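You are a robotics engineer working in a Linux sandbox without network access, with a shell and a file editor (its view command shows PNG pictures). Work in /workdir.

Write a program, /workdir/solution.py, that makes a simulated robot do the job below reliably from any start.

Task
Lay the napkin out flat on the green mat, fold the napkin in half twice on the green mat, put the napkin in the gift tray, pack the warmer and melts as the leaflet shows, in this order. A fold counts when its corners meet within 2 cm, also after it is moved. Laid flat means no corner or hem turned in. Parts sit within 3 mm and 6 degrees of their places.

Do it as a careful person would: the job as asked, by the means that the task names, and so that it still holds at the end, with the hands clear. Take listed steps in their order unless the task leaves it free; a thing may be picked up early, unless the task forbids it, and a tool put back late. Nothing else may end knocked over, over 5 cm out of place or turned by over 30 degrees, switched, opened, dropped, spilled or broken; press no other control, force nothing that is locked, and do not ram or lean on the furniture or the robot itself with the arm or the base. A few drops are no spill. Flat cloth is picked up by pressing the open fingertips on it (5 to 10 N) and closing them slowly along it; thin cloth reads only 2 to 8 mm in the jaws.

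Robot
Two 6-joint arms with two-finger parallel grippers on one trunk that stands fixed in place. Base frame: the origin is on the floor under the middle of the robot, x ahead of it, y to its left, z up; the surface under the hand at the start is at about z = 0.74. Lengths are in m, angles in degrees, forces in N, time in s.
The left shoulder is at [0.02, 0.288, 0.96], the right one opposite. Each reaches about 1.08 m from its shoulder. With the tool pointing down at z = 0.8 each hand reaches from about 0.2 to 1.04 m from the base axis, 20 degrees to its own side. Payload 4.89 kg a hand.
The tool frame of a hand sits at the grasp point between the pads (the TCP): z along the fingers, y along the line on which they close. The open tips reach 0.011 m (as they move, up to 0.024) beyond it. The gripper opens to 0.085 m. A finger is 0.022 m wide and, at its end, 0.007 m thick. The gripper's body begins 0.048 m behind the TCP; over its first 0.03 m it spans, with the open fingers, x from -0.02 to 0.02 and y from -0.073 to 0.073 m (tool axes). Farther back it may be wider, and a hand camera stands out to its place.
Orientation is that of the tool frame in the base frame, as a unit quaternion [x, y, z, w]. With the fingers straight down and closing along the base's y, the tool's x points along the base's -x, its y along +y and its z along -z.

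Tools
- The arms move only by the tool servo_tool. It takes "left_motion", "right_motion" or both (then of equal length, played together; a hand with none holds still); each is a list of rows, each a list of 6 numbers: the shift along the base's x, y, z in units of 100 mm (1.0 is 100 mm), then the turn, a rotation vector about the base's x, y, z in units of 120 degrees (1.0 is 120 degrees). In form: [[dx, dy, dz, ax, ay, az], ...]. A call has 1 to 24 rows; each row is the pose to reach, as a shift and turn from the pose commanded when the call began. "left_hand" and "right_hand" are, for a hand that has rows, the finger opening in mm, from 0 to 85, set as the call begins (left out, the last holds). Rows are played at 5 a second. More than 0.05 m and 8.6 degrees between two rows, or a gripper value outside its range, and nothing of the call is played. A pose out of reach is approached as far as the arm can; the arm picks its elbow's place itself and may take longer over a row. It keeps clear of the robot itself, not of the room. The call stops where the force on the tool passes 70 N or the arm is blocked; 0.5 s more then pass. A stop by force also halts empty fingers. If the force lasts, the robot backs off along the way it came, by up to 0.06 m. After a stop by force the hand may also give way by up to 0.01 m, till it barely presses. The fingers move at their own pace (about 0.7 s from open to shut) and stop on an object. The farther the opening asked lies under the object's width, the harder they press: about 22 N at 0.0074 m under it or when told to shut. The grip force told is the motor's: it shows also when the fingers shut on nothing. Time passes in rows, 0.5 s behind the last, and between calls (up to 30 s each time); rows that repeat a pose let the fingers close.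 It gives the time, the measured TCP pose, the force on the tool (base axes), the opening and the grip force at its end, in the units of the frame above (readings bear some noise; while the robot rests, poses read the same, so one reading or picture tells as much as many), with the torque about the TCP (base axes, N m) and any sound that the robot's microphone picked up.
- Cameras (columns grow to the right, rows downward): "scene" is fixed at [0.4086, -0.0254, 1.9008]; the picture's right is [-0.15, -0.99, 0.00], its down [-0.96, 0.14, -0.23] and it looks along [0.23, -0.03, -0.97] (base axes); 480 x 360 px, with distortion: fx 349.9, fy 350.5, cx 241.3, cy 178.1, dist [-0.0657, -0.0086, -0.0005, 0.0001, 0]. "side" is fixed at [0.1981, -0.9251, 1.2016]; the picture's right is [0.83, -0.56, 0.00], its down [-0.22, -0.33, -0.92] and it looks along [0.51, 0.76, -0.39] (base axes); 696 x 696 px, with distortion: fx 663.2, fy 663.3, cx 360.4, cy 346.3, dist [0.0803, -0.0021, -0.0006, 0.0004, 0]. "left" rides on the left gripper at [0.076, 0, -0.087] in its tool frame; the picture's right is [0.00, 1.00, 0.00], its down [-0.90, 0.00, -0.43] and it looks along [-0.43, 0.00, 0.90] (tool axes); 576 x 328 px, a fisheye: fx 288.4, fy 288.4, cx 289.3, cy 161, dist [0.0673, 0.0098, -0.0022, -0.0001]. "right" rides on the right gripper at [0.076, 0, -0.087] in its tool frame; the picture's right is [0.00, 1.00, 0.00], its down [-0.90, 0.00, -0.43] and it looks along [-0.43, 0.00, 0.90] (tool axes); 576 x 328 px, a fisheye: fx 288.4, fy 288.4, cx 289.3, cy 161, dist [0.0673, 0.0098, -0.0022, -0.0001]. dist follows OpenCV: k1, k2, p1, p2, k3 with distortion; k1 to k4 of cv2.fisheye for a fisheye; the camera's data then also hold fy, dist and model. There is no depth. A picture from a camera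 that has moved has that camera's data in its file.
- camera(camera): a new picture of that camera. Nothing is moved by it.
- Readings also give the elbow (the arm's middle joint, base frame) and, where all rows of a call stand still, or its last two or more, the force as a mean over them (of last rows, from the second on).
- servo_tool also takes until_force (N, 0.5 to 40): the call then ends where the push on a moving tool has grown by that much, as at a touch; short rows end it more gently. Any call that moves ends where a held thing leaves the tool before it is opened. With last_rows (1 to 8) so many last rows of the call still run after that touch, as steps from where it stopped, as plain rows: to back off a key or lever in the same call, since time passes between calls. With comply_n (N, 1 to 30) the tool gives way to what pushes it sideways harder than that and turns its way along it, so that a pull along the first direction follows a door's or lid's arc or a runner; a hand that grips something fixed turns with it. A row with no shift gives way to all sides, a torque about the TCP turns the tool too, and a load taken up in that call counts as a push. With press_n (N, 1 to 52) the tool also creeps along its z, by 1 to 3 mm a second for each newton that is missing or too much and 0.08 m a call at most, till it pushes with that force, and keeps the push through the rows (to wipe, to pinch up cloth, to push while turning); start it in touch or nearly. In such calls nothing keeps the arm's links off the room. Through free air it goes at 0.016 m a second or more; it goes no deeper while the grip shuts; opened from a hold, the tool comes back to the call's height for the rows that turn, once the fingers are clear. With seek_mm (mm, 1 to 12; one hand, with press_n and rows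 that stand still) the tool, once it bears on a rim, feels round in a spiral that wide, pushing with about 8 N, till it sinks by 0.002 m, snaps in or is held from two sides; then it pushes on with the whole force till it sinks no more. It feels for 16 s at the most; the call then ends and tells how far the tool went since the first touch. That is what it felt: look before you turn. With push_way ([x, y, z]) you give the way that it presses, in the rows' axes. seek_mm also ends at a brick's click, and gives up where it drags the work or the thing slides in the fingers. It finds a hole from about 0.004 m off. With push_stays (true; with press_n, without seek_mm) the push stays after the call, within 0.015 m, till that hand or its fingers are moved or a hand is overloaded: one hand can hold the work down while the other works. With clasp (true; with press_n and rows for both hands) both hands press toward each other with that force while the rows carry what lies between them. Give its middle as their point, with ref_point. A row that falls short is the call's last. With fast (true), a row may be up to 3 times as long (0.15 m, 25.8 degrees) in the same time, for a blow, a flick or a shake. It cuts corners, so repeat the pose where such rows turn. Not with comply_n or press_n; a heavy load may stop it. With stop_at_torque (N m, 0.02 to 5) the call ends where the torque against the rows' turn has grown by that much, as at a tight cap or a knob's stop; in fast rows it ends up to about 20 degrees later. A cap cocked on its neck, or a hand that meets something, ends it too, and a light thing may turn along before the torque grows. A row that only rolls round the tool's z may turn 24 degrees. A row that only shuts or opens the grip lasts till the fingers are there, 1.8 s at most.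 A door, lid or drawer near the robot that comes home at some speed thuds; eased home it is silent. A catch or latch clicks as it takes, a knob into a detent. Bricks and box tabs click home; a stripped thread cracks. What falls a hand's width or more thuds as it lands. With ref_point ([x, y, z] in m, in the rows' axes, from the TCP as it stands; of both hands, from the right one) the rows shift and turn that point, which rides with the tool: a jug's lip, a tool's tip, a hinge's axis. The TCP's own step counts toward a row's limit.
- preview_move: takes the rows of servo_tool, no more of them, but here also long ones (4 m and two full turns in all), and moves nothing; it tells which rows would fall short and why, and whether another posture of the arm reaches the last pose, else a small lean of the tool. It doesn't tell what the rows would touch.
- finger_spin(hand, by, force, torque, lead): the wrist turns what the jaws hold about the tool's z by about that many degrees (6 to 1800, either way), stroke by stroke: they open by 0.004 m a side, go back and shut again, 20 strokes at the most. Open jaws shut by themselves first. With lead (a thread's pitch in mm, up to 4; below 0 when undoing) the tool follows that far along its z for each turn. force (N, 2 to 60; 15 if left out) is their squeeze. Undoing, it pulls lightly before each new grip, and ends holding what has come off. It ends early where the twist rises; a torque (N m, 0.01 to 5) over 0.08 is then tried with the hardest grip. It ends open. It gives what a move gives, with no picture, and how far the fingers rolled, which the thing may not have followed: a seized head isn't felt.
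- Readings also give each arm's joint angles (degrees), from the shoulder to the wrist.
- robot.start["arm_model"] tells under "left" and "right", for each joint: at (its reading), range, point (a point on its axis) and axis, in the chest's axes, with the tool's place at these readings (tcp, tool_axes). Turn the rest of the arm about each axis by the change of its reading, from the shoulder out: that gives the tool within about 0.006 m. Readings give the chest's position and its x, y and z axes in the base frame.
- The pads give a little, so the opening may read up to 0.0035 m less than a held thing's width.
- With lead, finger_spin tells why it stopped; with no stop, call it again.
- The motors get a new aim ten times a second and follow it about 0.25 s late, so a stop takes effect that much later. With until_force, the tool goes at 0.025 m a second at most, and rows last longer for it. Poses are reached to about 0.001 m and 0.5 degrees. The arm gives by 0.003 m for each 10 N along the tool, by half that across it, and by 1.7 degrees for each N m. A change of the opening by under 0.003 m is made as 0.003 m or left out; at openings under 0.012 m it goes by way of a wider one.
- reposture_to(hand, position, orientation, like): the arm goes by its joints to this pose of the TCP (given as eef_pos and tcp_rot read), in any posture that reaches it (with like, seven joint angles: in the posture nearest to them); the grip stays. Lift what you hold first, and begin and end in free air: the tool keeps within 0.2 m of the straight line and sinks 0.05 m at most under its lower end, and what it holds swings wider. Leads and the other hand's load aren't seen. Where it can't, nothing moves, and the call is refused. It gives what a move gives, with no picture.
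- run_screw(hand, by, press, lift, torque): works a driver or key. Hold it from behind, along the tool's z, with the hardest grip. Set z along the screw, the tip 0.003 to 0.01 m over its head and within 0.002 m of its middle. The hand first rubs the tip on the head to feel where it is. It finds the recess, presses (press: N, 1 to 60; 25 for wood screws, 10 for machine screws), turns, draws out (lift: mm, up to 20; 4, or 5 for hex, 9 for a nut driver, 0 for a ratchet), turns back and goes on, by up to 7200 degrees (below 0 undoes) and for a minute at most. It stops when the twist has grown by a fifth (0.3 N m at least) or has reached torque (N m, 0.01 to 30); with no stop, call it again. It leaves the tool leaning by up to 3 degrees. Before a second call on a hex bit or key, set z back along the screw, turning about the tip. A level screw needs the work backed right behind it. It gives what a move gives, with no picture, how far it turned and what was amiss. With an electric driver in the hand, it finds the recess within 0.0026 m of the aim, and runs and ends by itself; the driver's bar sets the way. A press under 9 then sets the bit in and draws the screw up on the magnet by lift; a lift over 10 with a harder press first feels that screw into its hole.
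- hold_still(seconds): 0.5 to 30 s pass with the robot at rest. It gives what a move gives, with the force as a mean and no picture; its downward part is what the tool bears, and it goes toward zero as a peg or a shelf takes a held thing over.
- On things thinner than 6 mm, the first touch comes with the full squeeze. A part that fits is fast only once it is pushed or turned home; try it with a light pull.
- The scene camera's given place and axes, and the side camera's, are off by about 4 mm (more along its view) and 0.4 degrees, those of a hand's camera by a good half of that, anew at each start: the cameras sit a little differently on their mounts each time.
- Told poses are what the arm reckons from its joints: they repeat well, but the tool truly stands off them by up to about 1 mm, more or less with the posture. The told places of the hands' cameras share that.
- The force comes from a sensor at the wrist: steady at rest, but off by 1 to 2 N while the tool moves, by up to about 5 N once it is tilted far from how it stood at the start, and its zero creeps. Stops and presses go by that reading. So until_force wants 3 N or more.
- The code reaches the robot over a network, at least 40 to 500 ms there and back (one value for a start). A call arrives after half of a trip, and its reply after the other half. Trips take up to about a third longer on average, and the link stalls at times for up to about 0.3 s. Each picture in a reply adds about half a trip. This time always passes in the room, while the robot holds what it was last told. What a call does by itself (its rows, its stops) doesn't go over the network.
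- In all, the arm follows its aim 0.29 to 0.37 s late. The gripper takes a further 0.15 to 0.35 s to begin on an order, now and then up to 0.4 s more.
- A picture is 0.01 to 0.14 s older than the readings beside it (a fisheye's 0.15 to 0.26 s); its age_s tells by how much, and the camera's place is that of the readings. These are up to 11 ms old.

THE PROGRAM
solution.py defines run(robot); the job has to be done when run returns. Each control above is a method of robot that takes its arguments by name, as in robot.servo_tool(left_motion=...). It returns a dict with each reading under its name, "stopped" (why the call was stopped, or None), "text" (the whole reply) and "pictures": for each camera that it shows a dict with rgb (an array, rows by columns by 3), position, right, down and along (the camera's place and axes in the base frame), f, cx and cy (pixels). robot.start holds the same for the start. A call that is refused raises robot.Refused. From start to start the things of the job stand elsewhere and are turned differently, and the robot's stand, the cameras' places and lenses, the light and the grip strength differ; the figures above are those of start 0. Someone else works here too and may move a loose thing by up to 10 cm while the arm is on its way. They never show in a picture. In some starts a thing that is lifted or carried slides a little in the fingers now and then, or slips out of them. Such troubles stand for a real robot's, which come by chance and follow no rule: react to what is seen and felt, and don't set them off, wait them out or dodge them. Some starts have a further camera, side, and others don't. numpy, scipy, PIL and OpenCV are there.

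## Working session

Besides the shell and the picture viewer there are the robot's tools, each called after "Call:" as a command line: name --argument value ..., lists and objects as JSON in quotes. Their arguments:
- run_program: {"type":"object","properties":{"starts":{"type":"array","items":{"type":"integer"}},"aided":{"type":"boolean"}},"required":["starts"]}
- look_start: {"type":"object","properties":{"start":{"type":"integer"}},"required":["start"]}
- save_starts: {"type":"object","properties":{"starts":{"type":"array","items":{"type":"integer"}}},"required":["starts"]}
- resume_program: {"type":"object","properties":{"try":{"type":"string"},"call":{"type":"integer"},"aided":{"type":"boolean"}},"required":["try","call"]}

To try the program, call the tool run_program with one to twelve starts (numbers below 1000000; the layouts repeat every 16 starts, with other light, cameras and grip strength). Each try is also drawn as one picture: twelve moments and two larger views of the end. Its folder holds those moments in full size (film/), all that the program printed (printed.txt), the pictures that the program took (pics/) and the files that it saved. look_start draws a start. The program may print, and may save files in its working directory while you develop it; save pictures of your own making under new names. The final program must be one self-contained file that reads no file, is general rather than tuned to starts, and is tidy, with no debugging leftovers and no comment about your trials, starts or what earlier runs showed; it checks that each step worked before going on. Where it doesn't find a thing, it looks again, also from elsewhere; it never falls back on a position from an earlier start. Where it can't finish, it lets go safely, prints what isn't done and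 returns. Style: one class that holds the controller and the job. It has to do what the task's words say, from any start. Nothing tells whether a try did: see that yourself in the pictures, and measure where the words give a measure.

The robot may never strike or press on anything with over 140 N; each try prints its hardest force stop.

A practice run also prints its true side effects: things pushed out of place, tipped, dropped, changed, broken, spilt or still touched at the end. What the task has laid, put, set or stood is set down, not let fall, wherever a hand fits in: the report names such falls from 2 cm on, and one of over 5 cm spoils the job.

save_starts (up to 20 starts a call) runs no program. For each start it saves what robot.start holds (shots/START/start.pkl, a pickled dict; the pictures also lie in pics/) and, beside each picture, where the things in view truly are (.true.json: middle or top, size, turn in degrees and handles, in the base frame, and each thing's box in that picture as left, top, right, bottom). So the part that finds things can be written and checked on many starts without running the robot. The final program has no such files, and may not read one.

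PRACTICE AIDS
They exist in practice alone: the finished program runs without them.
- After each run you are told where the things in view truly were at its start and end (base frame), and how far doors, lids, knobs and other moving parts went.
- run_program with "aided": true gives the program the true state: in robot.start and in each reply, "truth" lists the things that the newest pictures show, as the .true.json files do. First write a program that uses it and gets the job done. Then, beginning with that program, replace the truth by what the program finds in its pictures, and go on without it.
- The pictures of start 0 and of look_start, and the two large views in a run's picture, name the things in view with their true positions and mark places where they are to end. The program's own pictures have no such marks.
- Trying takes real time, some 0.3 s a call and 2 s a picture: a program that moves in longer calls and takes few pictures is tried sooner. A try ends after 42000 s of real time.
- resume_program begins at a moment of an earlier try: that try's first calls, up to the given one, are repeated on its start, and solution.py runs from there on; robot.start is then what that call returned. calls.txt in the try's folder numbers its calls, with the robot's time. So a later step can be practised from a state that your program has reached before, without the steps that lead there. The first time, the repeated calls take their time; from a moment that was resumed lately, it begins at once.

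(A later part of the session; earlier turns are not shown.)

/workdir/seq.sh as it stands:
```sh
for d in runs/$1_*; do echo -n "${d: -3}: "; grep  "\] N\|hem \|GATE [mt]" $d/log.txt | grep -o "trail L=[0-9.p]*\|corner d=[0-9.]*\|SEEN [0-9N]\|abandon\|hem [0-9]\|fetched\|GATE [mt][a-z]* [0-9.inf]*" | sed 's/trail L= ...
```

Call:
run_program --starts '[113,114,115,116,117,118,119,120,121,122,123,124]' --aided true

```text
start 113: the program ran to its end; ended at 358 s after 193 calls; force stops 0; side effects: gift napkin on the floor; picture: runs/061_start113/film.png
truly, at the start (base frame, m): napkin middle [0.806, 0.08, 0.762], its own corners [[0.712, 0.128, 0.741], [0.775, 0.023, 0.741], [0.767, 0.044, 0.778], [0.95, 0.137, 0.741]], 23% lying open; green mat top [0.798, 0.148, 0.74], turned -90.0 degrees; gift tray top [0.685, -0.207, 0.758], turned -90.0 degrees; beeswax tealight middle [0.638, -0.377, 0.764], turned -90.0 degrees; melt warmer middle [0.819, -0.397, 0.781], turned -90.0 degrees; warmer dish middle [0.833, -0.477, 0.762], turned -19.0 degrees; pink wax melt middle [0.881, -0.359, 0.762], turned -55.0 degrees; green wax melt middle [0.729, -0.372, 0.762], turned -90.0 degrees; orange wax melt middle [0.659, -0.512, 0.762], turned -90.0 degrees; purple wax melt middle [0.691, -0.423, 0.762], turned -19.0 degrees; red wax melt middle [0.569, -0.381, 0.762], turned 104.0 degrees; gift tray middle [0.732, -0.207, 0.765], turned -90.0 degrees; gift board middle [0.736, -0.322, 0.746], turned -90.0 degrees
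truly, at the end (base frame, m): napkin middle [0.553, 0.001, 0.01], its own corners [[0.5, -0.156, 0.001], [0.708, -0.008, 0.001], [0.605, -0.029, 0.001], [0.394, -0.043, 0.007]], 35% lying open; green mat top [0.798, 0.148, 0.74], turned -90.0 degrees; gift tray top [0.685, -0.207, 0.758], turned -90.0 degrees; beeswax tealight middle [0.638, -0.377, 0.764], turned -90.0 degrees; melt warmer middle [0.819, -0.397, 0.781], turned -90.0 degrees; warmer dish middle [0.833, -0.477, 0.762], turned -19.0 degrees; pink wax melt middle [0.881, -0.359, 0.762], turned -55.0 degrees; green wax melt middle [0.729, -0.372, 0.762], turned -90.0 degrees; orange wax melt middle [0.659, -0.512, 0.762], turned -90.0 degrees; purple wax melt middle [0.691, -0.423, 0.762], turned -19.0 degrees; red wax melt middle [0.569, -0.381, 0.762], turned 104.0 degrees; gift tray middle [0.732, -0.207, 0.765], turned -90.0 degrees; gift board middle [0.736, -0.322, 0.746], turned -90.0 degrees; gift leaflet middle [1.047, -0.301, 0.873], turned -86.0 degrees

start 114: the program ran to its end; ended at 775 s after 446 calls; force stops 0; side effects: gift napkin is still touched; picture: runs/061_start114/film.png
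truly, at the start (base frame, m): napkin middle [0.761, 0.14, 0.761], its own corners [[0.679, 0.17, 0.745], [0.72, 0.074, 0.741], [0.725, 0.111, 0.758], [0.794, 0.216, 0.764]], 20% lying open; green mat top [0.748, 0.148, 0.74], turned -90.0 degrees; gift tray top [0.635, -0.207, 0.758], turned -90.0 degrees; beeswax tealight middle [0.589, -0.36, 0.764], turned 40.0 degrees; melt warmer middle [0.769, -0.397, 0.781], turned -90.0 degrees; warmer dish middle [0.769, -0.497, 0.762], turned -90.0 degrees; pink wax melt middle [0.615, -0.508, 0.762], turned -89.0 degrees; green wax melt middle [0.832, -0.412, 0.762], turned 6.0 degrees; orange wax melt middle [0.605, -0.455, 0.762], turned 112.0 degrees; purple wax melt middle [0.646, -0.381, 0.762], turned -4.0 degrees; red wax melt middle [0.568, -0.589, 0.755], turned -4.0 degrees; gift board middle [0.686, -0.322, 0.746], turned -90.0 degrees; gift tray middle [0.682, -0.207, 0.765], turned -90.0 degrees
truly, at the end (base frame, m): napkin middle [0.838, 0.214, 0.748], its own corners [[0.701, 0.156, 0.741], [0.695, 0.205, 0.741], [0.984, 0.321, 0.755], [0.951, 0.298, 0.742]], 23% lying open; green mat top [0.748, 0.148, 0.74], turned -90.0 degrees; gift tray top [0.635, -0.207, 0.758], turned -90.0 degrees; beeswax tealight middle [0.589, -0.36, 0.764], turned 40.0 degrees; melt warmer middle [0.769, -0.397, 0.781], turned -90.0 degrees; warmer dish middle [0.769, -0.497, 0.762], turned -90.0 degrees; pink wax melt middle [0.615, -0.508, 0.762], turned -89.0 degrees; green wax melt middle [0.832, -0.412, 0.762], turned 6.0 degrees; orange wax melt middle [0.605, -0.455, 0.762], turned 112.0 degrees; purple wax melt middle [0.646, -0.381, 0.762], turned -4.0 degrees; red wax melt middle [0.568, -0.589, 0.755],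 turned -4.0 degrees; gift board middle [0.686, -0.322, 0.746], turned -90.0 degrees; gift tray middle [0.682, -0.207, 0.765], turned -90.0 degrees
cap

start 115: the program ran to its end; ended at 720 s after 412 calls; force stops 0; side effects: gift napkin is still touched; picture: runs/061_start115/film.png
truly, at the start (base frame, m): napkin middle [0.622, 0.118, 0.765], its own corners [[0.561, 0.192, 0.753], [0.587, 0.094, 0.741], [0.559, 0.118, 0.771], [0.707, 0.107, 0.779]], 17% lying open; green mat top [0.648, 0.098, 0.74], turned -90.0 degrees; gift tray top [0.535, -0.257, 0.758], turned -90.0 degrees; beeswax tealight middle [0.502, -0.446, 0.764], turned -140.0 degrees; melt warmer middle [0.709, -0.466, 0.781], turned 17.0 degrees; warmer dish middle [0.624, -0.527, 0.762], turned -170.0 degrees; pink wax melt middle [0.557, -0.549, 0.762], turned -90.0 degrees; green wax melt middle [0.639, -0.448, 0.762], turned -47.0 degrees; orange wax melt middle [0.536, -0.502, 0.762], turned 97.0 degrees; purple wax melt middle [0.575, -0.406, 0.762], turned 141.0 degrees; red wax melt middle [0.449, -0.53, 0.762], turned -136.0 degrees; gift tray middle [0.582, -0.257, 0.765], turned -90.0 degrees; gift board middle [0.586, -0.372, 0.746], turned -90.0 degrees; gift leaflet middle [0.937, -0.356, 0.873], turned -78.0 degrees
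truly, at the end (base frame, m): napkin middle [0.709, 0.062, 0.744], its own corners [[0.795, 0.139, 0.741], [0.786, 0.139, 0.748], [0.787, 0.139, 0.743], [0.785, 0.144, 0.744]], 25% lying open; green mat top [0.648, 0.098, 0.74], turned -90.0 degrees; gift tray top [0.535, -0.257, 0.758], turned -90.0 degrees; beeswax tealight middle [0.502, -0.446, 0.764], turned -140.0 degrees; melt warmer middle [0.709, -0.466, 0.781], turned 17.0 degrees; warmer dish middle [0.624, -0.527, 0.762], turned -170.0 degrees; pink wax melt middle [0.557, -0.549, 0.762], turned -90.0 degrees; green wax melt middle [0.639, -0.448, 0.762], turned -47.0 degrees; orange wax melt middle [0.536, -0.502, 0.762], turned 97.0 degrees; purple wax melt middle [0.575, -0.406, 0.762], turned 141.0 degrees; red wax melt middle [0.449, -0.53, 0.762], turned -136.0 degrees; gift tray middle [0.582, -0.257, 0.765], turned -90.0 degrees; gift leaflet middle [0.937, -0.356, 0.873], turned -78.0 degrees; gift board middle [0.586, -0.372, 0.746], turned -90.0 degrees
cap

start 116: the program ran to its end; ended at 773 s after 363 calls; force stops 0; side effects: none; picture: runs/061_start116/film.png
truly, at the start (base frame, m): napkin middle [0.788, 0.305, 0.762], its own corners [[0.717, 0.354, 0.748], [0.738, 0.261, 0.741], [0.724, 0.298, 0.748], [0.841, 0.342, 0.781]], 18% lying open; green mat top [0.748, 0.298, 0.74], turned -90.0 degrees; gift tray top [0.635, -0.057, 0.758], turned -90.0 degrees; beeswax tealight middle [0.588, -0.227, 0.764], turned -90.0 degrees; melt warmer middle [0.811, -0.226, 0.781], turned -159.0 degrees; warmer dish middle [0.769, -0.347, 0.762], turned -90.0 degrees; pink wax melt middle [0.679, -0.362, 0.762], turned -90.0 degrees; green wax melt middle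 [0.737, -0.232, 0.762], turned 13.0 degrees; orange wax melt middle [0.651, -0.298, 0.762], turned 160.0 degrees; purple wax melt middle [0.702, -0.305, 0.762], turned -172.0 degrees; red wax melt middle [0.532, -0.409, 0.762], turned 41.0 degrees; gift board middle [0.686, -0.172, 0.746], turned -90.0 degrees; gift tray middle [0.682, -0.057, 0.765], turned -90.0 degrees
truly, at the end (base frame, m): napkin middle [0.705, 0.317, 0.743], its own corners [[0.816, 0.465, 0.75], [0.829, 0.169, 0.741], [0.541, 0.153, 0.744], [0.558, 0.482, 0.741]], 91% lying open; green mat top [0.748, 0.298, 0.74], turned -90.0 degrees; gift tray top [0.635, -0.057, 0.758], turned -90.0 degrees; beeswax tealight middle [0.588, -0.227, 0.764], turned -90.0 degrees; melt warmer middle [0.811, -0.226, 0.781], turned -159.0 degrees; warmer dish middle [0.769, -0.347, 0.762], turned -90.0 degrees; pink wax melt middle [0.679, -0.362, 0.762], turned -90.0 degrees; green wax melt middle [0.737, -0.232, 0.762], turned 13.0 degrees; orange wax melt middle [0.651, -0.298, 0.762], turned 160.0 degrees; purple wax melt middle [0.702, -0.305, 0.762], turned -172.0 degrees; red wax melt middle [0.532, -0.409, 0.762], turned 41.0 degrees; gift board middle [0.686, -0.172, 0.746], turned -90.0 degrees; gift tray middle [0.682, -0.057, 0.765], turned -90.0 degrees
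cap

start 117: the program ran to its end; ended at 774 s after 438 calls; force stops 0; side effects: gift napkin is still touched; picture: runs/061_start117/film.png
truly, at the start (base frame, m): napkin middle [0.742, 0.257, 0.763], its own corners [[0.656, 0.305, 0.742], [0.71, 0.211, 0.741], [0.683, 0.242, 0.76], [0.885, 0.238, 0.741]], 21% lying open; green mat top [0.798, 0.248, 0.74], turned -90.0 degrees; gift tray top [0.685, -0.107, 0.758], turned -90.0 degrees; beeswax tealight middle [0.638, -0.277, 0.764], turned -90.0 degrees; melt warmer middle [0.804, -0.285, 0.781], turned 76.0 degrees; warmer dish middle [0.87, -0.397, 0.762], turned -110.0 degrees; pink wax melt middle [0.728, -0.265, 0.762], turned -11.0 degrees; green wax melt middle [0.657, -0.376, 0.762], turned -68.0 degrees; orange wax melt middle [0.888, -0.315, 0.762], turned -149.0 degrees; purple wax melt middle [0.716, -0.315, 0.762], turned -23.0 degrees; red wax melt middle [0.624, -0.474, 0.756], turned 122.0 degrees; gift board middle [0.736, -0.222, 0.746], turned -90.0 degrees; gift tray middle [0.732, -0.107, 0.765], turned -90.0 degrees
truly, at the end (base frame, m): napkin middle [0.89, 0.305, 0.747], its own corners [[0.95, 0.341, 0.743], [0.93, 0.329, 0.741], [0.736, 0.226, 0.746], [0.719, 0.265, 0.748]], 36% lying open; green mat top [0.798, 0.248, 0.74], turned -90.0 degrees; gift tray top [0.685, -0.107, 0.758], turned -90.0 degrees; beeswax tealight middle [0.639, -0.277, 0.764], turned -90.0 degrees; melt warmer middle [0.804, -0.285, 0.781], turned 76.0 degrees; warmer dish middle [0.87, -0.397, 0.762], turned -110.0 degrees; pink wax melt middle [0.728, -0.265, 0.762], turned -11.0 degrees; green wax melt middle [0.657, -0.376, 0.762], turned -68.0 degrees; orange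 wax melt middle [0.888, -0.315, 0.762], turned -149.0 degrees; purple wax melt middle [0.716, -0.315, 0.762], turned -23.0 degrees; red wax melt middle [0.624, -0.474, 0.756], turned 122.0 degrees; gift board middle [0.736, -0.222, 0.746], turned -90.0 degrees; gift tray middle [0.732, -0.107, 0.765], turned -90.0 degrees
cap

start 118: the program ran to its end; ended at 750 s after 423 calls; force stops 0; side effects: gift napkin is still touched; picture: runs/061_start118/film.png
truly, at the start (base frame, m): napkin middle [0.755, 0.252, 0.764], its own corners [[0.656, 0.276, 0.741], [0.73, 0.193, 0.741], [0.729, 0.228, 0.793], [0.885, 0.302, 0.742]], 22% lying open; green mat top [0.748, 0.298, 0.74], turned -90.0 degrees; gift tray top [0.635, -0.057, 0.758], turned -90.0 degrees; beeswax tealight middle [0.588, -0.227, 0.764], turned -90.0 degrees; melt warmer middle [0.787, -0.236, 0.781], turned 34.0 degrees; warmer dish middle [0.8, -0.36, 0.762], turned -44.0 degrees; pink wax melt middle [0.679, -0.362, 0.762], turned -90.0 degrees; green wax melt middle [0.679, -0.222, 0.762], turned -90.0 degrees; orange wax melt middle [0.605, -0.279, 0.762], turned 71.0 degrees; purple wax melt middle [0.679, -0.292, 0.762], turned -90.0 degrees; red wax melt middle [0.654, -0.439, 0.755], turned 4.0 degrees; gift tray middle [0.682, -0.057, 0.765], turned -90.0 degrees; gift board middle [0.686, -0.172, 0.746], turned -90.0 degrees
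truly, at the end (base frame, m): napkin middle [0.702, 0.306, 0.743], its own corners [[0.538, 0.464, 0.747], [0.552, 0.149, 0.754], [0.867, 0.15, 0.752], [0.862, 0.459, 0.741]], 86% lying open; green mat top [0.748, 0.298, 0.74], turned -90.0 degrees; gift tray top [0.635, -0.057, 0.758], turned -90.0 degrees; beeswax tealight middle [0.589, -0.227, 0.764], turned -90.0 degrees; melt warmer middle [0.787, -0.236, 0.781], turned 34.0 degrees; warmer dish middle [0.8, -0.36, 0.762], turned -44.0 degrees; pink wax melt middle [0.679, -0.362, 0.762], turned -90.0 degrees; green wax melt middle [0.679, -0.222, 0.762], turned -90.0 degrees; orange wax melt middle [0.605, -0.279, 0.762], turned 71.0 degrees; purple wax melt middle [0.679, -0.292, 0.762], turned -90.0 degrees; red wax melt middle [0.654, -0.439, 0.755], turned 4.0 degrees; gift tray middle [0.682, -0.057, 0.765], turned -90.0 degrees; gift leaflet middle [1.081, -0.06, 0.873], turned -80.0 degrees; gift board middle [0.686, -0.172, 0.746], turned -90.0 degrees
cap

start 119: the program ran to its end; ended at 806 s after 410 calls; force stops 0; side effects: gift napkin is still touched; picture: runs/061_start119/film.png
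truly, at the start (base frame, m): napkin middle [0.651, 0.195, 0.762], its own corners [[0.554, 0.209, 0.753], [0.63, 0.126, 0.741], [0.599, 0.166, 0.77], [0.681, 0.287, 0.742]], 19% lying open; green mat top [0.698, 0.148, 0.74], turned -90.0 degrees; gift tray top [0.585, -0.207, 0.758], turned -90.0 degrees; beeswax tealight middle [0.539, -0.363, 0.764], turned -86.0 degrees; melt warmer middle [0.755, -0.407, 0.781], turned -123.0 degrees; warmer dish middle [0.719, -0.497, 0.762], turned -90.0 degrees; pink wax melt middle [0.655, -0.426, 0.762], turned -83.0 degrees; green wax melt middle [0.598, -0.374, 0.762], turned 23.0 degrees; orange wax melt middle [0.559, -0.512, 0.762], turned -90.0 degrees; purple wax melt middle [0.592, -0.44, 0.762], turned -55.0 degrees; red wax melt middle [0.482, -0.431, 0.762], turned 47.0 degrees; gift tray middle [0.632, -0.207, 0.765], turned -90.0 degrees; gift board middle [0.636, -0.322, 0.746], turned -90.0 degrees
truly, at the end (base frame, m): napkin middle [0.584, -0.212, 0.762], its own corners [[0.51, -0.135, 0.767], [0.502, -0.13, 0.762], [0.503, -0.13, 0.763], [0.512, -0.127, 0.763]], 24% lying open; green mat top [0.698, 0.148, 0.74], turned -90.0 degrees; gift tray top [0.585, -0.207, 0.758], turned -90.0 degrees; beeswax tealight middle [0.539, -0.363, 0.764], turned -86.0 degrees; melt warmer middle [0.755, -0.407, 0.781], turned -123.0 degrees; warmer dish middle [0.719, -0.497, 0.762], turned -90.0 degrees; pink wax melt middle [0.655, -0.426, 0.762], turned -83.0 degrees; green wax melt middle [0.598, -0.374, 0.762], turned 23.0 degrees; orange wax melt middle [0.559, -0.512, 0.762], turned -90.0 degrees; purple wax melt middle [0.592, -0.44, 0.762], turned -55.0 degrees; red wax melt middle [0.482, -0.431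, 0.762], turned 47.0 degrees; gift tray middle [0.632, -0.207, 0.765], turned -90.0 degrees; gift board middle [0.636, -0.322, 0.746], turned -90.0 degrees; gift leaflet middle [0.928, -0.345, 0.873], turned -91.0 degrees
cap

start 120: the program ran to its end; ended at 807 s after 428 calls; force stops 0; side effects: gift napkin is still touched; picture: runs/061_start120/film.png
truly, at the start (base frame, m): napkin middle [0.666, 0.095, 0.764], its own corners [[0.575, 0.089, 0.742], [0.624, -0.002, 0.741], [0.619, 0.026, 0.744], [0.714, 0.221, 0.754]], 21% lying open; green mat top [0.648, 0.148, 0.74], turned -90.0 degrees; gift tray top [0.535, -0.207, 0.758], turned -90.0 degrees; beeswax tealight middle [0.489, -0.377, 0.764], turned -90.0 degrees; melt warmer middle [0.691, -0.377, 0.781], turned -73.0 degrees; warmer dish middle [0.72, -0.478, 0.762], turned 21.0 degrees; pink wax melt middle [0.574, -0.464, 0.762], turned 95.0 degrees; green wax melt middle [0.602, -0.396, 0.762], turned -163.0 degrees; orange wax melt middle [0.509, -0.512, 0.762], turned -90.0 degrees; purple wax melt middle [0.521, -0.449, 0.762], turned 180.0 degrees; red wax melt middle [0.423, -0.405, 0.762], turned 90.0 degrees; gift board middle [0.586, -0.322, 0.746], turned -90.0 degrees; gift tray middle [0.582, -0.207, 0.765], turned -90.0 degrees; gift leaflet middle [0.929, -0.261, 0.873], turned -107.0 degrees; blue t-shirt middle [0.777, -0.697, 0.775], its own corners (two of the hem, then the upper outer ends) [[0.697, -0.692, 0.742], [0.772, -0.674, 0.741], [0.794, -0.795, 0.741], [0.716, -0.624, 0.743]], the middle of its top edge [0.869, -0.749, 0.742], 17% lying open
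truly, at the end (base frame, m): napkin middle [0.626, 0.115, 0.743], its own corners [[0.498, 0.19, 0.777], [0.493, 0.185, 0.75], [0.793, 0.187, 0.741], [0.789, 0.195, 0.742]], 46% lying open; green mat top [0.648, 0.148, 0.74], turned -90.0 degrees; gift tray top [0.535, -0.207, 0.758], turned -90.0 degrees; beeswax tealight middle [0.489, -0.377, 0.764], turned -90.0 degrees; melt warmer middle [0.691, -0.377, 0.781], turned -73.0 degrees; warmer dish middle [0.72, -0.478, 0.762], turned 21.0 degrees; pink wax melt middle [0.574, -0.464, 0.762], turned 95.0 degrees; green wax melt middle [0.602, -0.396, 0.762], turned -163.0 degrees; orange wax melt middle [0.509, -0.512, 0.762], turned -90.0 degrees; purple wax melt middle [0.521, -0.449, 0.762], turned 180.0 degrees; red wax melt middle [0.423, -0.405, 0.762], turned 90.0 degrees; gift tray middle [0.582, -0.207, 0.765], turned -90.0 degrees; gift board middle [0.586, -0.322, 0.746], turned -90.0 degrees
cap

start 121: the program ran to its end; ended at 741 s after 395 calls; force stops 0; side effects: gift napkin is still touched; picture: runs/061_start121/film.png
truly, at the start (base frame, m): napkin middle [0.748, 0.209, 0.764], its own corners [[0.652, 0.206, 0.741], [0.734, 0.134, 0.741], [0.696, 0.156, 0.769], [0.799, 0.336, 0.741]], 19% lying open; green mat top [0.798, 0.248, 0.74], turned -90.0 degrees; gift tray top [0.685, -0.107, 0.758], turned -90.0 degrees; beeswax tealight middle [0.638, -0.277, 0.764], turned -90.0 degrees; melt warmer middle [0.846, -0.275, 0.781], turned -178.0 degrees; warmer dish middle [0.794, -0.404, 0.762], turned 107.0 degrees; pink wax melt middle [0.723, -0.251, 0.762], turned 107.0 degrees; green wax melt middle [0.884, -0.372, 0.762], turned 4.0 degrees; orange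 wax melt middle [0.764, -0.299, 0.762], turned -89.0 degrees; purple wax melt middle [0.678, -0.355, 0.762], turned -94.0 degrees; red wax melt middle [0.589, -0.447, 0.762], turned 141.0 degrees; gift board middle [0.736, -0.222, 0.746], turned -90.0 degrees; gift tray middle [0.732, -0.107, 0.765], turned -90.0 degrees
truly, at the end (base frame, m): napkin middle [0.887, 0.192, 0.745], its own corners [[0.965, 0.274, 0.745], [0.958, 0.27, 0.741], [0.96, 0.27, 0.755], [0.966, 0.272, 0.745]], 23% lying open; green mat top [0.798, 0.248, 0.74], turned -90.0 degrees; gift tray top [0.685, -0.107, 0.758], turned -90.0 degrees; beeswax tealight middle [0.638, -0.277, 0.764], turned -90.0 degrees; melt warmer middle [0.846, -0.275, 0.781], turned -178.0 degrees; warmer dish middle [0.794, -0.404, 0.762], turned 107.0 degrees; pink wax melt middle [0.723, -0.251, 0.762], turned 107.0 degrees; green wax melt middle [0.884, -0.372, 0.762], turned 4.0 degrees; orange wax melt middle [0.764, -0.299, 0.762], turned -89.0 degrees; purple wax melt middle [0.678, -0.355, 0.762], turned -94.0 degrees; red wax melt middle [0.589, -0.447, 0.762], turned 141.0 degrees; gift tray middle [0.732, -0.107, 0.765], turned -90.0 degrees; gift board middle [0.736, -0.222, 0.746], turned -90.0 degrees; gift leaflet middle [1.075, -0.206, 0.873], turned -84.0 degrees
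cap

start 122: the program ran to its end; ended at 750 s after 397 calls; force stops 0; side effects: gift napkin is still touched; picture: runs/061_start122/film.png
truly, at the start (base frame, m): napkin middle [0.718, 0.178, 0.764], its own corners [[0.618, 0.175, 0.749], [0.705, 0.099, 0.741], [0.67, 0.14, 0.78], [0.78, 0.305, 0.749]], 20% lying open; green mat top [0.748, 0.148, 0.74], turned -90.0 degrees; gift tray top [0.635, -0.207, 0.758], turned -90.0 degrees; beeswax tealight middle [0.623, -0.403, 0.764], turned -13.0 degrees; melt warmer middle [0.813, -0.376, 0.781], turned -101.0 degrees; warmer dish middle [0.769, -0.497, 0.762], turned -90.0 degrees; pink wax melt middle [0.693, -0.463, 0.762], turned 22.0 degrees; green wax melt middle [0.709, -0.41, 0.762], turned 2.0 degrees; orange wax melt middle [0.609, -0.512, 0.762], turned -90.0 degrees; purple wax melt middle [0.838, -0.478, 0.762], turned 45.0 degrees; red wax melt middle [0.539, -0.519, 0.762], turned 88.0 degrees; gift board middle [0.686, -0.322, 0.746], turned -90.0 degrees; gift tray middle [0.682, -0.207, 0.765], turned -90.0 degrees
truly, at the end (base frame, m): napkin middle [0.797, 0.156, 0.745], its own corners [[0.852, 0.384, 0.755], [0.741, 0.078, 0.748], [0.809, -0.06, 0.741], [0.61, 0.21, 0.747]], 60% lying open; green mat top [0.748, 0.148, 0.74], turned -90.0 degrees; gift tray top [0.635, -0.207, 0.758], turned -90.0 degrees; beeswax tealight middle [0.623, -0.403, 0.764], turned -13.0 degrees; melt warmer middle [0.813, -0.376, 0.781], turned -101.0 degrees; warmer dish middle [0.769, -0.497, 0.762], turned -90.0 degrees; pink wax melt middle [0.693, -0.463, 0.762], turned 22.0 degrees; green wax melt middle [0.709, -0.41, 0.762], turned 2.0 degrees; orange wax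 melt middle [0.609, -0.512, 0.762], turned -90.0 degrees; purple wax melt middle [0.838, -0.478, 0.762], turned 45.0 degrees; red wax melt middle [0.539, -0.519, 0.762], turned 88.0 degrees; gift tray middle [0.682, -0.207, 0.765], turned -90.0 degrees; gift leaflet middle [1.075, -0.267, 0.873], turned -99.0 degrees; gift board middle [0.686, -0.322, 0.746], turned -90.0 degrees; sampler board middle [0.983, -0.142, 0.426], turned -90.0 degrees; wick pin middle [0.929, 0.791, 0.825], turned -90.0 degrees
cap

start 123: the program ran to its end; ended at 762 s after 365 calls; force stops 0; side effects: gift napkin is still touched; picture: runs/061_start123/film.png
truly, at the start (base frame, m): napkin middle [0.716, 0.134, 0.76], its own corners [[0.609, 0.141, 0.744], [0.667, 0.072, 0.741], [0.692, 0.065, 0.757], [0.815, 0.228, 0.757]], 25% lying open; green mat top [0.748, 0.148, 0.74], turned -90.0 degrees; gift tray top [0.635, -0.207, 0.758], turned -90.0 degrees; beeswax tealight middle [0.635, -0.355, 0.764], turned -84.0 degrees; melt warmer middle [0.769, -0.397, 0.781], turned -90.0 degrees; warmer dish middle [0.75, -0.494, 0.762], turned 36.0 degrees; pink wax melt middle [0.679, -0.512, 0.762], turned -90.0 degrees; green wax melt middle [0.834, -0.436, 0.762], turned -124.0 degrees; orange wax melt middle [0.598, -0.448, 0.762], turned -60.0 degrees; purple wax melt middle [0.676, -0.42, 0.762], turned 25.0 degrees; red wax melt middle [0.53, -0.396, 0.762], turned -110.0 degrees; gift tray middle [0.682, -0.207, 0.765], turned -90.0 degrees; gift board middle [0.686, -0.322, 0.746], turned -90.0 degrees
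truly, at the end (base frame, m): napkin middle [0.713, 0.162, 0.744], its own corners [[0.874, -0.007, 0.748], [0.556, 0.029, 0.761], [0.556, 0.318, 0.742], [0.845, 0.308, 0.741]], 83% lying open; green mat top [0.748, 0.148, 0.74], turned -90.0 degrees; gift tray top [0.635, -0.207, 0.758], turned -90.0 degrees; beeswax tealight middle [0.635, -0.355, 0.764], turned -84.0 degrees; melt warmer middle [0.769, -0.397, 0.781], turned -90.0 degrees; warmer dish middle [0.75, -0.494, 0.762], turned 36.0 degrees; pink wax melt middle [0.679, -0.512, 0.762], turned -90.0 degrees; green wax melt middle [0.834, -0.436, 0.762], turned -124.0 degrees; orange wax melt middle [0.598, -0.448, 0.762], turned -60.0 degrees; purple wax melt middle [0.676, -0.42, 0.762], turned 25.0 degrees; red wax melt middle [0.53, -0.396, 0.762], turned -110.0 degrees; gift tray middle [0.682, -0.207, 0.765], turned -90.0 degrees; gift board middle [0.686, -0.322, 0.746], turned -90.0 degrees
cap

start 124: the program ran to its end; ended at 754 s after 411 calls; force stops 0; side effects: gift napkin is still touched; picture: runs/061_start124/film.png
truly, at the start (base frame, m): napkin middle [0.615, 0.292, 0.763], its own corners [[0.543, 0.35, 0.743], [0.581, 0.238, 0.741], [0.591, 0.274, 0.801], [0.759, 0.303, 0.741]], 23% lying open; green mat top [0.598, 0.248, 0.74], turned -90.0 degrees; gift tray top [0.485, -0.107, 0.758], turned -90.0 degrees; beeswax tealight middle [0.69, -0.369, 0.764], turned 170.0 degrees; melt warmer middle [0.619, -0.297, 0.781], turned -90.0 degrees; warmer dish middle [0.619, -0.397, 0.762], turned -90.0 degrees; pink wax melt middle [0.468, -0.327, 0.762], turned 128.0 degrees; green wax melt middle [0.448, -0.381, 0.762], turned -81.0 degrees;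 orange wax melt middle [0.531, -0.4, 0.762], turned -59.0 degrees; purple wax melt middle [0.523, -0.324, 0.762], turned 85.0 degrees; red wax melt middle [0.398, -0.4, 0.762], turned -180.0 degrees; gift board middle [0.536, -0.222, 0.746], turned -90.0 degrees; gift tray middle [0.532, -0.107, 0.765], turned -90.0 degrees; gift leaflet middle [0.88, -0.136, 0.873], turned -99.0 degrees
truly, at the end (base frame, m): napkin middle [0.221, 0.144, 0.755], its own corners [[0.269, 0.172, 0.97], [0.154, 0.12, 0.694], [0.199, 0.128, 0.546], [0.194, 0.213, 0.693]], 8% lying open; green mat top [0.598, 0.248, 0.74], turned -90.0 degrees; gift tray top [0.485, -0.107, 0.758], turned -90.0 degrees; beeswax tealight middle [0.69, -0.369, 0.764], turned 170.0 degrees; melt warmer middle [0.619, -0.297, 0.781], turned -90.0 degrees; warmer dish middle [0.619, -0.397, 0.762], turned -90.0 degrees; pink wax melt middle [0.468, -0.327, 0.762], turned 128.0 degrees; green wax melt middle [0.448, -0.381, 0.762], turned -81.0 degrees; orange wax melt middle [0.531, -0.4, 0.762], turned -59.0 degrees; purple wax melt middle [0.523, -0.324, 0.762], turned 85.0 degrees; red wax melt middle [0.398, -0.4, 0.762], turned -180.0 degrees; gift board middle [0.536, -0.222, 0.746], turned -90.0 degrees; gift tray middle [0.532, -0.107, 0.765], turned -90.0 degrees
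cap
```

```bash
cd /workdir; bash seq.sh 061; python3 pr.py 061; grep -c "raised corner" runs/061_*/log.txt | tr '\n' ' '
```

```text
113: SN .339 .432 D.303 SN h1 SN h3 SN h1 SN h1 SN X [1471s c357.7
114: SN .345 X SN .395 .412 D.293 SN h1 S0 S1 S2 M0.42 T0.64 Tinf F SN .372 .441 D.309 S0 S1 SN .319p [3314s c774.9
115: SN .330 .446 D.301 S0 S1 S2 M1.18 .298p .285p .300p .316p .330p .341p .336p X SN .419 D.269 X SN h0 SN h1 S0 S1 [3304s c719.7
116: SN .381 .395 .417 D.298 S0 SN .293p .335p .404p .447 D.298 SN h1 S0 SN .278p .317p .302p .382p .415 D.301 SN h1 [3300s c772.3
117: SN .401 D.266 SN h1 SN h1 SN h0 S0 h1 S0 SN .387p .417 D.295 SN h1 S0 S1 S2 M0.44 T0.37 Tinf F SN .322 [3308s c774.3
118: SN .332 .425 D.296 SN h1 SN h1 SN h1 S0 S1 S2 M0.26 T0.42 Tinf F SN X SN .368 .416 X SN .434 D.278 SN h1 [3317s c749.7
119: SN .344 .412 D.283 SN h1 S0 h1 SN h2 SN h3 SN .448 D.294 SN h1 S0 S1 S2 M0.5 T0.49 Tinf [3306s c805.8
120: SN .391 .404 D.247 SN h1 S0 S1 S2 M0.67 T0.48 Tinf F SN .381 .408 D.293 S0 h1 SN h1 SN h1 S0 S1 [3304s c806.7
121: SN .368 .429 D.297 SN .281 .274 .251p .361p .368p .381p .415 D.300 S0 SN .401p .426 D.301 S0 h1 S0 S1 S2 M0.07 [3301s c741.1
122: SN .408 D.286 SN h1 S0 S1 S2 M0.2 T0.51 Tinf F SN .421 D.293 SN h1 S0 SN .300p .336p .318p .384p .441 [3312s c749.7
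123: SN .377 .398 .405 D.280 SN .406 D.292 S0 h1 SN h1 SN h1 SN h3 S0 .432 D.288 SN h1 S0 SN .401p .433 D.286 [3307s c761.7
124: SN .349 .434 D.297 SN h1 S0 S1 S2 M0.41 T0.92 Tinf F SN .404 D.266 SN h1 X SN .403 D.285 X SN .390 [3313s c753.6
114 mat  16/10 z  1  1  3 15 | pressed 13/13 z  0  1  1  1 moved (1,0)(1,-1)(0,0)(8,-1)
     stagg 14/ 9 z  1  1  2 13 moved (0,0)(1,-1)(0,0)(2,0) (1,8)(8,3)(6,2)
       GATE mat 0.42
114 tray 15/ 9 z  1  1  4 13 | pressed  8/ 8 z  0  1  1  2 moved (0,0)(0,0)(0,0)(1,6)
     stagg 15/ 9 z  1  1  4 13 moved (0,0)(1,0)(0,0)(0,2) (-4,0)(-8,0)(-8,-3)
       GATE tray 0.64
     later 15/ 9 z  1  1  4 13 moved (0,0)(1,0)(0,0)(0,2) (-4,0)(-8,0)(-8,-3)
       GATE tray inf
115 mat  24/20 z  1  1  1 16 | pressed 21/21 z  0  1  2  2 moved (1,0)(1,0)(3,2)(6,0)
     stagg 23/21 z  1  1  1 14 moved (1,0)(1,0)(2,0)(1,1) (-8,8)(12,3)(-7,6)
       GATE mat 1.18
117 mat  16/ 8 z  1 12 13 16 | pressed  6/ 6 z  0  1  1  2 moved (0,0)(4,1)(2,1)(4,0)
     stagg 11/ 7 z  1  8  8 12 moved (0,0)(2,1)(0,1)(2,1) (-4,6)(0,1)(-2,1)
       GATE mat 0.44
117 tray 16/14 z  2 11 10  9 | pressed 16/15 z  0  1  2  7 moved (0,0)(0,4)(0,2)(0,0)
     stagg 16/14 z  1 11  9  9 moved (0,0)(0,0)(0,0)(0,0) (-2,-4)(4,-2)(0,-14)
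       GATE tray 0.37
     later 16/14 z  1 11  9  9 moved (0,0)(0,0)(0,0)(0,0) (-2,-4)(4,-2)(0,-14)
       GATE tray inf
118 mat  12/10 z  1  1  5 10 | pressed 11/11 z  0  0  1  1 moved (1,0)(1,0)(1,1)(4,0)
     stagg 12/11 z  1  1  5  9 moved (0,0)(1,1)(0,1)(2,0) (4,8)(5,10)(5,7)
       GATE mat 0.26
118 tray 12/ 5 z  1  3  6 12 | pressed  6/ 6 z  0  1  1  2 moved (0,1)(1,0)(0,1)(3,9)
     stagg 12/ 4 z  1  2  7 13 moved (0,1)(0,0)(1,1)(3,6) (-4,0)(-3,0)(-1,2)
       GATE tray 0.42
     later 12/ 4 z  1  2  7 13 moved (0,1)(0,0)(1,1)(3,6) (-4,0)(-3,0)(-1,2)
       GATE tray inf
119 mat  11/ 5 z  2  5  6 12 | pressed  9/ 8 z  0  0  1  1 moved (0,0)(0,0)(2,0)(4,-1)
     stagg 10/ 7 z  2  4  6 10 moved (0,0)(0,1)(0,0)(1,-1) (4,1)(2,-2)(3,-6)
       GATE mat 0.5
119 tray 10/ 9 z  4  5  5  9 | pressed 11/11 z  0  1  1  2 moved (0,0)(0,1)(1,1)(1,2)
     stagg 11/10 z  4  5  5  9 moved (0,0)(0,0)(1,0)(1,1) (1,0)(10,3)(8,-5)
       GATE tray 0.49
     later 11/10 z  4  5  5  9 moved (0,0)(0,0)(1,0)(1,1) (1,0)(10,3)(8,-5)
       GATE tray inf
120 mat  19/ 9 z  1  3 12 18 | pressed  5/ 5 z  0  1  1  2 moved (1,0)(2,-1)(3,0)(9,0)
     stagg 19/ 8 z  1  3 12 18 moved (1,0)(1,-1)(1,0)(2,0) (-1,5)(-2,4)(-8,2)
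       GATE mat 0.67
120 tray 19/11 z  1  3 13 18 | pressed  8/ 8 z  0  1  2  2 moved (0,0)(0,1)(0,3)(1,8)
     stagg 18/11 z  1  3 12 17 moved (0,0)(0,1)(0,0)(1,1) (-2,1)(4,0)(6,-7)
       GATE tray 0.48
     later 18/11 z  1  3 12 17 moved (0,0)(0,1)(0,0)(1,1) (-2,1)(4,0)(6,-7)
       GATE tray inf
121 mat  32/23 z  1  7  7 30 | pressed 10/ 9 z  0  1  3  6 moved (2,1)(1,0)(3,1)(21,0)
     stagg 14/ 9 z  1  5  5 15 moved (1,1)(1,1)(2,1)(18,1) (8,4)(9,2)(3,-1)
       GATE mat 0.07
122 mat   8/ 6 z  4  5 11 11 | pressed  6/ 6 z  0  1  1  2 moved (3,0)(3,0)(4,0)(5,0)
     stagg  9/ 7 z  4  5 10 11 moved (3,0)(3,0)(3,-1)(2,-1) (4,4)(2,-1)(-2,0)
       GATE mat 0.2
122 tray 14/13 z  4  5  9  8 | pressed  9/ 9 z  0  1  2  2 moved (0,0)(0,1)(0,1)(0,5)
     stagg 13/11 z  3  5  9  9 moved (0,1)(0,1)(0,1)(1,3) (-3,0)(0,-1)(-2,-11)
       GATE tray 0.51
     later 13/11 z  3  5  9  9 moved (0,1)(0,1)(0,1)(1,3) (-3,0)(0,-1)(-2,-11)
       GATE tray inf
124 mat  11/ 8 z  1  3  4 10 | pressed  8/ 8 z  0  0  1  2 moved (1,0)(1,0)(2,-1)(2,0)
     stagg 11/ 9 z  1  3  4 10 moved (0,0)(1,0)(1,-1)(1,0) (8,4)(3,1)(2,-2)
       GATE mat 0.41
124 tray 19/17 z  1  3  4 10 | pressed 16/16 z  0  1  1  2 moved (0,0)(0,-1)(1,0)(1,1)
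     stagg 17/16 z  1  3  5  8 moved (0,0)(0,0)(0,1)(1,1) (-8,-9)(-11,-10)(-11,-11)
       GATE tray 0.92
     later 17/16 z  1  3  5  8 moved (0,0)(0,0)(0,1)(1,1) (-8,-9)(-11,-10)(-11,-11)
       GATE tray inf
runs/061_start113/log.txt:0 runs/061_start114/log.txt:0 runs/061_start115/log.txt:0 runs/061_start116/log.txt:0 runs/061_start117/log.txt:1 runs/061_start118/log.txt:0 runs/061_start119/log.txt:1 runs/061_start120/log.txt:1 runs/061_start121/log.txt:1 runs/061_start122/log.txt:0 runs/061_start123/log.txt:2 runs/061_start124/log.txt:0 
```

```bash
cd /workdir; grep -n "\] N" runs/061_start113/log.txt | tail -8 | cut -c1-220; tail -62 runs/061_start113/log.txt | cut -c1-230
```

```text
149:[945s c229.4] N11 hang span 0.280  TRUE open 0.14 top 1.087 [[-42, 165, 335], [-53, -151, 347], [-73, -141, 28], [22, 169, 59]]
162:[1030s c246.6] N12 SEEN None 0.2 0.3 0.2 0.5 [329 300 326 332] 0.017 area 0.1031 TRUE open 0.89 top 0.76 [[-204, 184, 1], [-205, -147, 2], [70, -159, 1], [124, 162, 11]]
174:[1122s c264.4] N13 hang span 0.251  TRUE open 0.13 top 1.09 [[8, -129, 30], [-17, -139, 350], [-8, 156, 318], [-86, 157, 56]]
188:[1214s c284.4] N14 SEEN None 0.5 0.2 0.8 0.7 [329 327 321 326] 0.013 area 0.1086 TRUE open 0.95 top 0.752 [[-177, -175, 1], [149, -147, 1], [140, 175, 3], [-186, 153, 12]]
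199:[1294s c301.1] N15 hang span 0.274  TRUE open 0.12 top 1.085 [[-17, -161, 337], [-24, 154, 309], [-7, 169, 63], [-65, -147, 50]]
214:[1394s c321.2] N16 SEEN None 0.6 0.2 0.3 0.5 [329 330 309 322] 0.011 area 0.1096 TRUE open 0.95 top 0.755 [[152, -158, 1], [124, 164, 1], [-175, 177, 5], [-181, -152, 9]]
215:[1394s c321.2] N17 tip area 0.1096 TRUE open 0.95 top 0.755 [[152, -158, 1], [124, 164, 1], [-175, 177, 5], [-181, -152, 9]]
226:[1450s c338.6] N18 abandon  TRUE open 0.34 top 0.047 [[-298, -305, -739], [-91, -158, -739], [-193, -179, -739], [-404, -193, -734]]
[1189s c275.4]    servo_tool {'press_n': 3, 'left_motion': 3, 'right_motion': 3}  |l [0.9132, 0.2756, 0.7666][45.0, 0.0, -0.0] F[-0.4, -0.8, 2.2] w0.002 g10.2 |r [0.9096, 0.0224, 0.7672][135.0, 11.0, 5.0] F[0.2, 0.7, 2.5] w0.002 g
[1197s c276.7]    servo_tool {'press_n': 3, 'left_motion': 1, 'left_hand': 30.0, 'right_motion': 1, 'right_hand': 30.0}  |l [0.9132, 0.2757, 0.7655][45.0, 0.0, -0.0] F[-0.1, -0.3, 1.3] w0.03 g0.1 |r [0.9094, 0.0221, 0.7682][135.0,
[1205s c278.5]    servo_tool {'press_n': 3, 'left_motion': 5, 'right_motion': 5}  |l [0.9269, 0.2899, 0.7655][45.0, 0.0, -0.0] F[-1.3, -2.5, 3.5] w0.03 g0.0 |r [0.9236, 0.008, 0.7684][135.0, 10.0, 5.0] F[0.3, 2.2, 1.8] w0.03 g0.0
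[1209s c279.8]    servo_tool {'left_motion': 3, 'right_motion': 3}  |l [0.9275, 0.2902, 0.848][45.0, 0.0, -0.0] F[-0.4, -1.1, -0.7] w0.03 g0.1 |r [0.9242, 0.0074, 0.8488][135.0, 14.0, 7.0] F[-0.4, 0.2, 0.2] w0.03 g0.0
[1212s c284.4]    servo_tool {'left_motion': 19, 'left_hand': 85.0, 'right_motion': 19, 'right_hand': 85.0}  |l [0.688, 0.1696, 1.1694][-0.0, -0.0, 0.0] F[-0.2, -0.9, 0.1] w0.0851 g0.2 |r [0.627, -0.2898, 1.0001][0.0, -0.0, 0.0] F
[1213s c284.4]    look left 33
[1214s c284.4] shear -20
[1214s c284.4] GATE flat 1.05 f1 14.89 f2 11.05
[1214s c284.4] shear -20
[1214s c284.4] N14 SEEN None 0.5 0.2 0.8 0.7 [329 327 321 326] 0.013 area 0.1086 TRUE open 0.95 top 0.752 [[-177, -175, 1], [149, -147, 1], [140, 175, 3], [-186, 153, 12]]
[1214s c284.4] hem 1 [np.float64(3.9), np.float64(3.7), np.float64(4.5), np.float64(4.2)]
[1216s c287.4]    servo_tool {'left_motion': 10, 'left_hand': 38.0, 'right_motion': 10, 'right_hand': 38.0}  |l [0.9244, 0.0258, 0.8404][-38.0, 13.0, -10.0] F[-0.1, -0.9, 1.0] w0.0384 g0.0 |r [0.6427, -0.0049, 0.8375][51.0, -0.0, 
[1217s c287.4]    look left 34
[1217s c287.4]    look right 35
[1220s c289.3]    servo_tool {'left_motion': 4, 'right_motion': 4}  |l [0.9244, 0.0259, 0.7696][-39.0, 10.0, -8.0] F[-0.5, -0.9, -0.1] w0.0384 g0.0 |r [0.6409, -0.0058, 0.7685][50.0, 0.0, 0.0] F[0.0, 0.5, 0.3] w0.0375 g0.1
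[1225s c290.7]    servo_tool {'press_n': 6, 'left_motion': 3, 'right_motion': 3}  |l [0.9256, 0.0246, 0.766][-39.0, 9.0, -8.0] F[-1.0, -0.4, 5.6] w0.0389 g0.1 |r [0.6406, -0.0058, 0.7637][50.0, 0.0, 0.0] F[-0.6, -0.2, 4.6] w0.0381
[1230s c291.8]    servo_tool {'press_n': 6, 'left_motion': 2, 'right_motion': 2}  |l [0.9201, 0.0238, 0.7658][-39.0, 10.0, -8.0] F[0.9, -1.5, 6.3] w0.0389 g0.6 |r [0.6464, -0.0053, 0.7638][50.0, 0.0, 0.0] F[-1.0, -0.2, 5.8] w0.038
[1266s c297.6]    servo_tool {'press_n': 6, 'left_motion': 1, 'left_hand': 0.0, 'right_motion': 1, 'right_hand': 0.0}  |l [0.918, 0.0234, 0.7672][-39.0, 9.0, -8.0] F[-5.8, -0.7, 4.8] w0.0025 g10.6 |r [0.6488, -0.0056, 0.7651][50.0
[1292s c301.1]    servo_tool {'left_motion': 14, 'right_motion': 14}  |l [0.7692, 0.2882, 1.1008][45.0, -0.0, 0.0] F[0.3, -1.1, -0.9] w0.002 g10.2 |r [0.7647, 0.0124, 1.0996][135.0, 4.0, 1.0] F[0.0, 1.3, 0.4] w0.0025 g8.1
[1294s c301.1]    look side 36
[1294s c301.1] N15 hang span 0.274  TRUE open 0.12 top 1.085 [[-17, -161, 337], [-24, 154, 309], [-7, 169, 63], [-65, -147, 50]]
[1314s c304.2]    servo_tool {'left_motion': 11, 'right_motion': 11}  |l [0.4579, 0.2864, 1.0024][45.0, -0.0, 0.0] F[0.0, -1.5, -0.3] w0.002 g10.4 |r [0.4577, 0.0134, 1.0028][135.0, -0.0, 0.0] F[0.7, 0.6, 0.4] w0.0025 g8.6
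[1338s c307.8]    servo_tool {'left_motion': 14, 'right_motion': 14}  |l [0.913, 0.2872, 0.7722][45.0, 0.0, -0.0] F[-0.7, -2.1, 2.7] w0.002 g9.7 |r [0.9088, 0.0102, 0.7707][135.0, 11.0, 6.0] F[-0.3, 1.7, 0.6] w0.0025 g8.6
[1348s c309.1]    servo_tool {'press_n': 3, 'left_motion': 3, 'right_motion': 3}  |l [0.913, 0.287, 0.772][45.0, 0.0, -0.0] F[-0.2, -2.0, 2.5] w0.002 g10.0 |r [0.9094, 0.0111, 0.768][135.0, 11.0, 6.0] F[0.0, 1.6, 1.2] w0.0025 g8.6
[1360s c310.5]    servo_tool {'press_n': 3, 'left_motion': 3, 'right_motion': 3}  |l [0.9129, 0.2865, 0.7711][45.0, 0.0, -0.0] F[-0.1, -2.0, 3.4] w0.002 g9.9 |r [0.9093, 0.0113, 0.7667][135.0, 11.0, 6.0] F[0.0, 1.8, 1.3] w0.0025 g
[1369s c311.9]    servo_tool {'press_n': 3, 'left_motion': 3, 'right_motion': 3}  |l [0.9128, 0.2865, 0.771][45.0, 0.0, -0.0] F[0.0, -2.0, 3.1] w0.002 g10.2 |r [0.9095, 0.011, 0.7663][135.0, 11.0, 6.0] F[0.2, 2.0, 3.2] w0.0025 g8.
[1377s c313.4]    servo_tool {'press_n': 3, 'left_motion': 1, 'left_hand': 30.0, 'right_motion': 1, 'right_hand': 30.0}  |l [0.913, 0.2868, 0.77][45.0, 0.0, -0.0] F[0.1, -0.6, 0.6] w0.03 g0.1 |r [0.9096, 0.0109, 0.7676][135.0, 11.
[1385s c315.3]    servo_tool {'press_n': 3, 'left_motion': 5, 'right_motion': 5}  |l [0.9272, 0.3004, 0.7652][45.0, 0.0, -0.0] F[-1.6, -1.8, 3.5] w0.03 g0.5 |r [0.9231, -0.0031, 0.768][135.0, 11.0, 6.0] F[-0.6, 1.7, 3.5] w0.0305 g
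[1385s c315.3] SHORT left [-0.0, -0.0, -0.005, 0.0, -0.106, -0.044]
[1389s c316.6]    servo_tool {'left_motion': 3, 'right_motion': 3}  |l [0.9269, 0.3006, 0.8492][45.0, 0.0, -0.0] F[0.5, -1.0, -1.4] w0.03 g0.1 |r [0.9242, -0.0036, 0.849][134.0, 13.0, 6.0] F[0.0, 0.8, 0.2] w0.0305 g0.1
[1393s c321.2]    servo_tool {'left_motion': 19, 'left_hand': 85.0, 'right_motion': 19, 'right_hand': 85.0}  |l [0.688, 0.1702, 1.1696][0.0, 0.0, 0.0] F[0.7, -0.2, -0.4] w0.0851 g0.0 |r [0.6268, -0.2894, 0.9996][0.0, 0.0, 0.0] F[0
[1394s c321.2]    look left 37
[1394s c321.2] shear 20
[1394s c321.2] GATE flat 1.37 f1 14.87 f2 11.14
[1394s c321.2] shear 20
[1394s c321.2] N16 SEEN None 0.6 0.2 0.3 0.5 [329 330 309 322] 0.011 area 0.1096 TRUE open 0.95 top 0.755 [[152, -158, 1], [124, 164, 1], [-175, 177, 5], [-181, -152, 9]]
[1394s c321.2] N17 tip area 0.1096 TRUE open 0.95 top 0.755 [[152, -158, 1], [124, 164, 1], [-175, 177, 5], [-181, -152, 9]]
[1397s c326.2]    servo_tool {'left_motion': 18, 'left_hand': 38.0}  |l [0.6392, 0.016, 0.8377][-133.0, 0.0, -0.0] F[-0.2, -0.5, -0.8] w0.0375 g0.1
[1398s c326.2]    look left 38
[1400s c328.0]    servo_tool {'left_motion': 4}  |l [0.6364, 0.0157, 0.7679][-133.0, 0.0, 0.0] F[-0.1, 0.3, -0.1] w0.0375 g0.1
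[1405s c329.3]    servo_tool {'press_n': 6, 'left_motion': 3}  |l [0.6364, 0.0155, 0.7645][-133.0, 0.0, 0.0] F[-0.7, -0.5, 7.6] w0.0381 g0.4
[1416s c331.7]    servo_tool {'press_n': 6, 'left_motion': 1, 'left_hand': 0.0}  |l [0.6363, 0.0156, 0.7657][-133.0, 0.0, 0.0] F[1.3, 0.6, 6.1] w0.0017 g29.6
[1431s c334.8]    servo_tool {'left_motion': 12}  |l [0.6966, 0.1098, 1.2308][-133.0, -0.0, 0.0] F[-0.6, 0.1, -0.4] w0.0011 g29.4
[1447s c338.6]    servo_tool {'left_motion': 14} STOP stopped in row 14 (left hand): the held thing left the tool; the commanded pose is now the measured one |l [0.5285, 0.0696, 1.232][-29.0, 0.0, -0.0] F[0.6, -0.4, -0.3] w0.0 g24
[1447s c338.6]       TEXT stopped in row 14 (left hand): the held thing left the tool; the commanded pose is now the measured one
[1448s c338.6]    look left 39
[1450s c338.6]    look right 40
[1450s c338.6] N18 abandon  TRUE open 0.34 top 0.047 [[-298, -305, -739], [-91, -158, -739], [-193, -179, -739], [-404, -193, -734]]
[1455s c340.7]    servo_tool {'left_motion': 1, 'left_hand': 36.0, 'right_motion': 1, 'right_hand': 36.0}  |l [0.5286, 0.0696, 1.2319][-29.0, 0.0, -0.0] F[0.3, -0.3, -0.7] w0.0361 g0.0 |r [0.6268, -0.2893, 0.9997][0.0, -0.0, 0.0] 
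[1456s c341.6]    servo_tool {'left_motion': 1, 'right_motion': 1}  |l [0.5286, 0.0696, 1.2319][-29.0, 0.0, -0.0] F[0.6, -0.4, -0.4] w0.0361 g0.1 |r [0.6268, -0.2893, 0.9997][0.0, -0.0, 0.0] F[0.4, 0.8, 0.3] w0.0356 g0.1
[1457s c343.6]    servo_tool {'left_motion': 6, 'left_hand': 85.0, 'right_motion': 6, 'right_hand': 85.0}  |l [0.6881, 0.1704, 1.1704][-0.0, 0.0, -0.0] F[-0.3, -1.1, -0.5] w0.0848 g0.0 |r [0.6277, -0.29, 1.0][0.0, -0.0, 0.0] F[0.2
[1458s c343.6]    look left 41
[1460s c346.1]    servo_tool {'left_motion': 8}  |l [0.678, 0.4196, 0.9994][0.0, -0.0, 0.0] F[-0.2, -0.9, -0.5] w0.0848 g0.1
[1462s c348.6]    servo_tool {'right_motion': 4}  |r [0.6381, -0.3899, 1.0999][0.0, 0.0, 0.0] F[0.5, 0.2, 0.3] w0.0851 g0.1
[1462s c349.5]    servo_tool {'right_motion': 1}  |r [0.6381, -0.3899, 1.0999][0.0, -0.0, 0.0] F[0.5, 0.3, 0.2] w0.0851 g0.1
[1463s c349.5]    look right 42
[1465s c352.1]    servo_tool {'right_motion': 8, 'right_hand': 85.0}  |r [0.7787, -0.4496, 1.0298][50.0, 0.0, -0.0] F[0.2, 0.2, 0.3] w0.0851 g0.0
[1466s c353.0]    servo_tool {'right_motion': 1}  |r [0.7785, -0.4497, 1.0297][50.0, 0.0, -0.0] F[0.1, 0.1, 0.7] w0.0851 g0.1
[1467s c353.0]    look right 43
[1469s c356.7]    servo_tool {'right_motion': 14, 'right_hand': 85.0}  |r [0.7778, -0.2302, 1.0297][-50.0, -0.0, 0.0] F[0.1, 0.2, 0.0] w0.0851 g0.0
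[1470s c357.7]    servo_tool {'right_motion': 1}  |r [0.7778, -0.2301, 1.03][-50.0, -0.0, 0.0] F[0.2, 0.1, 0.4] w0.0851 g0.1
[1471s c357.7]    look right 44
```

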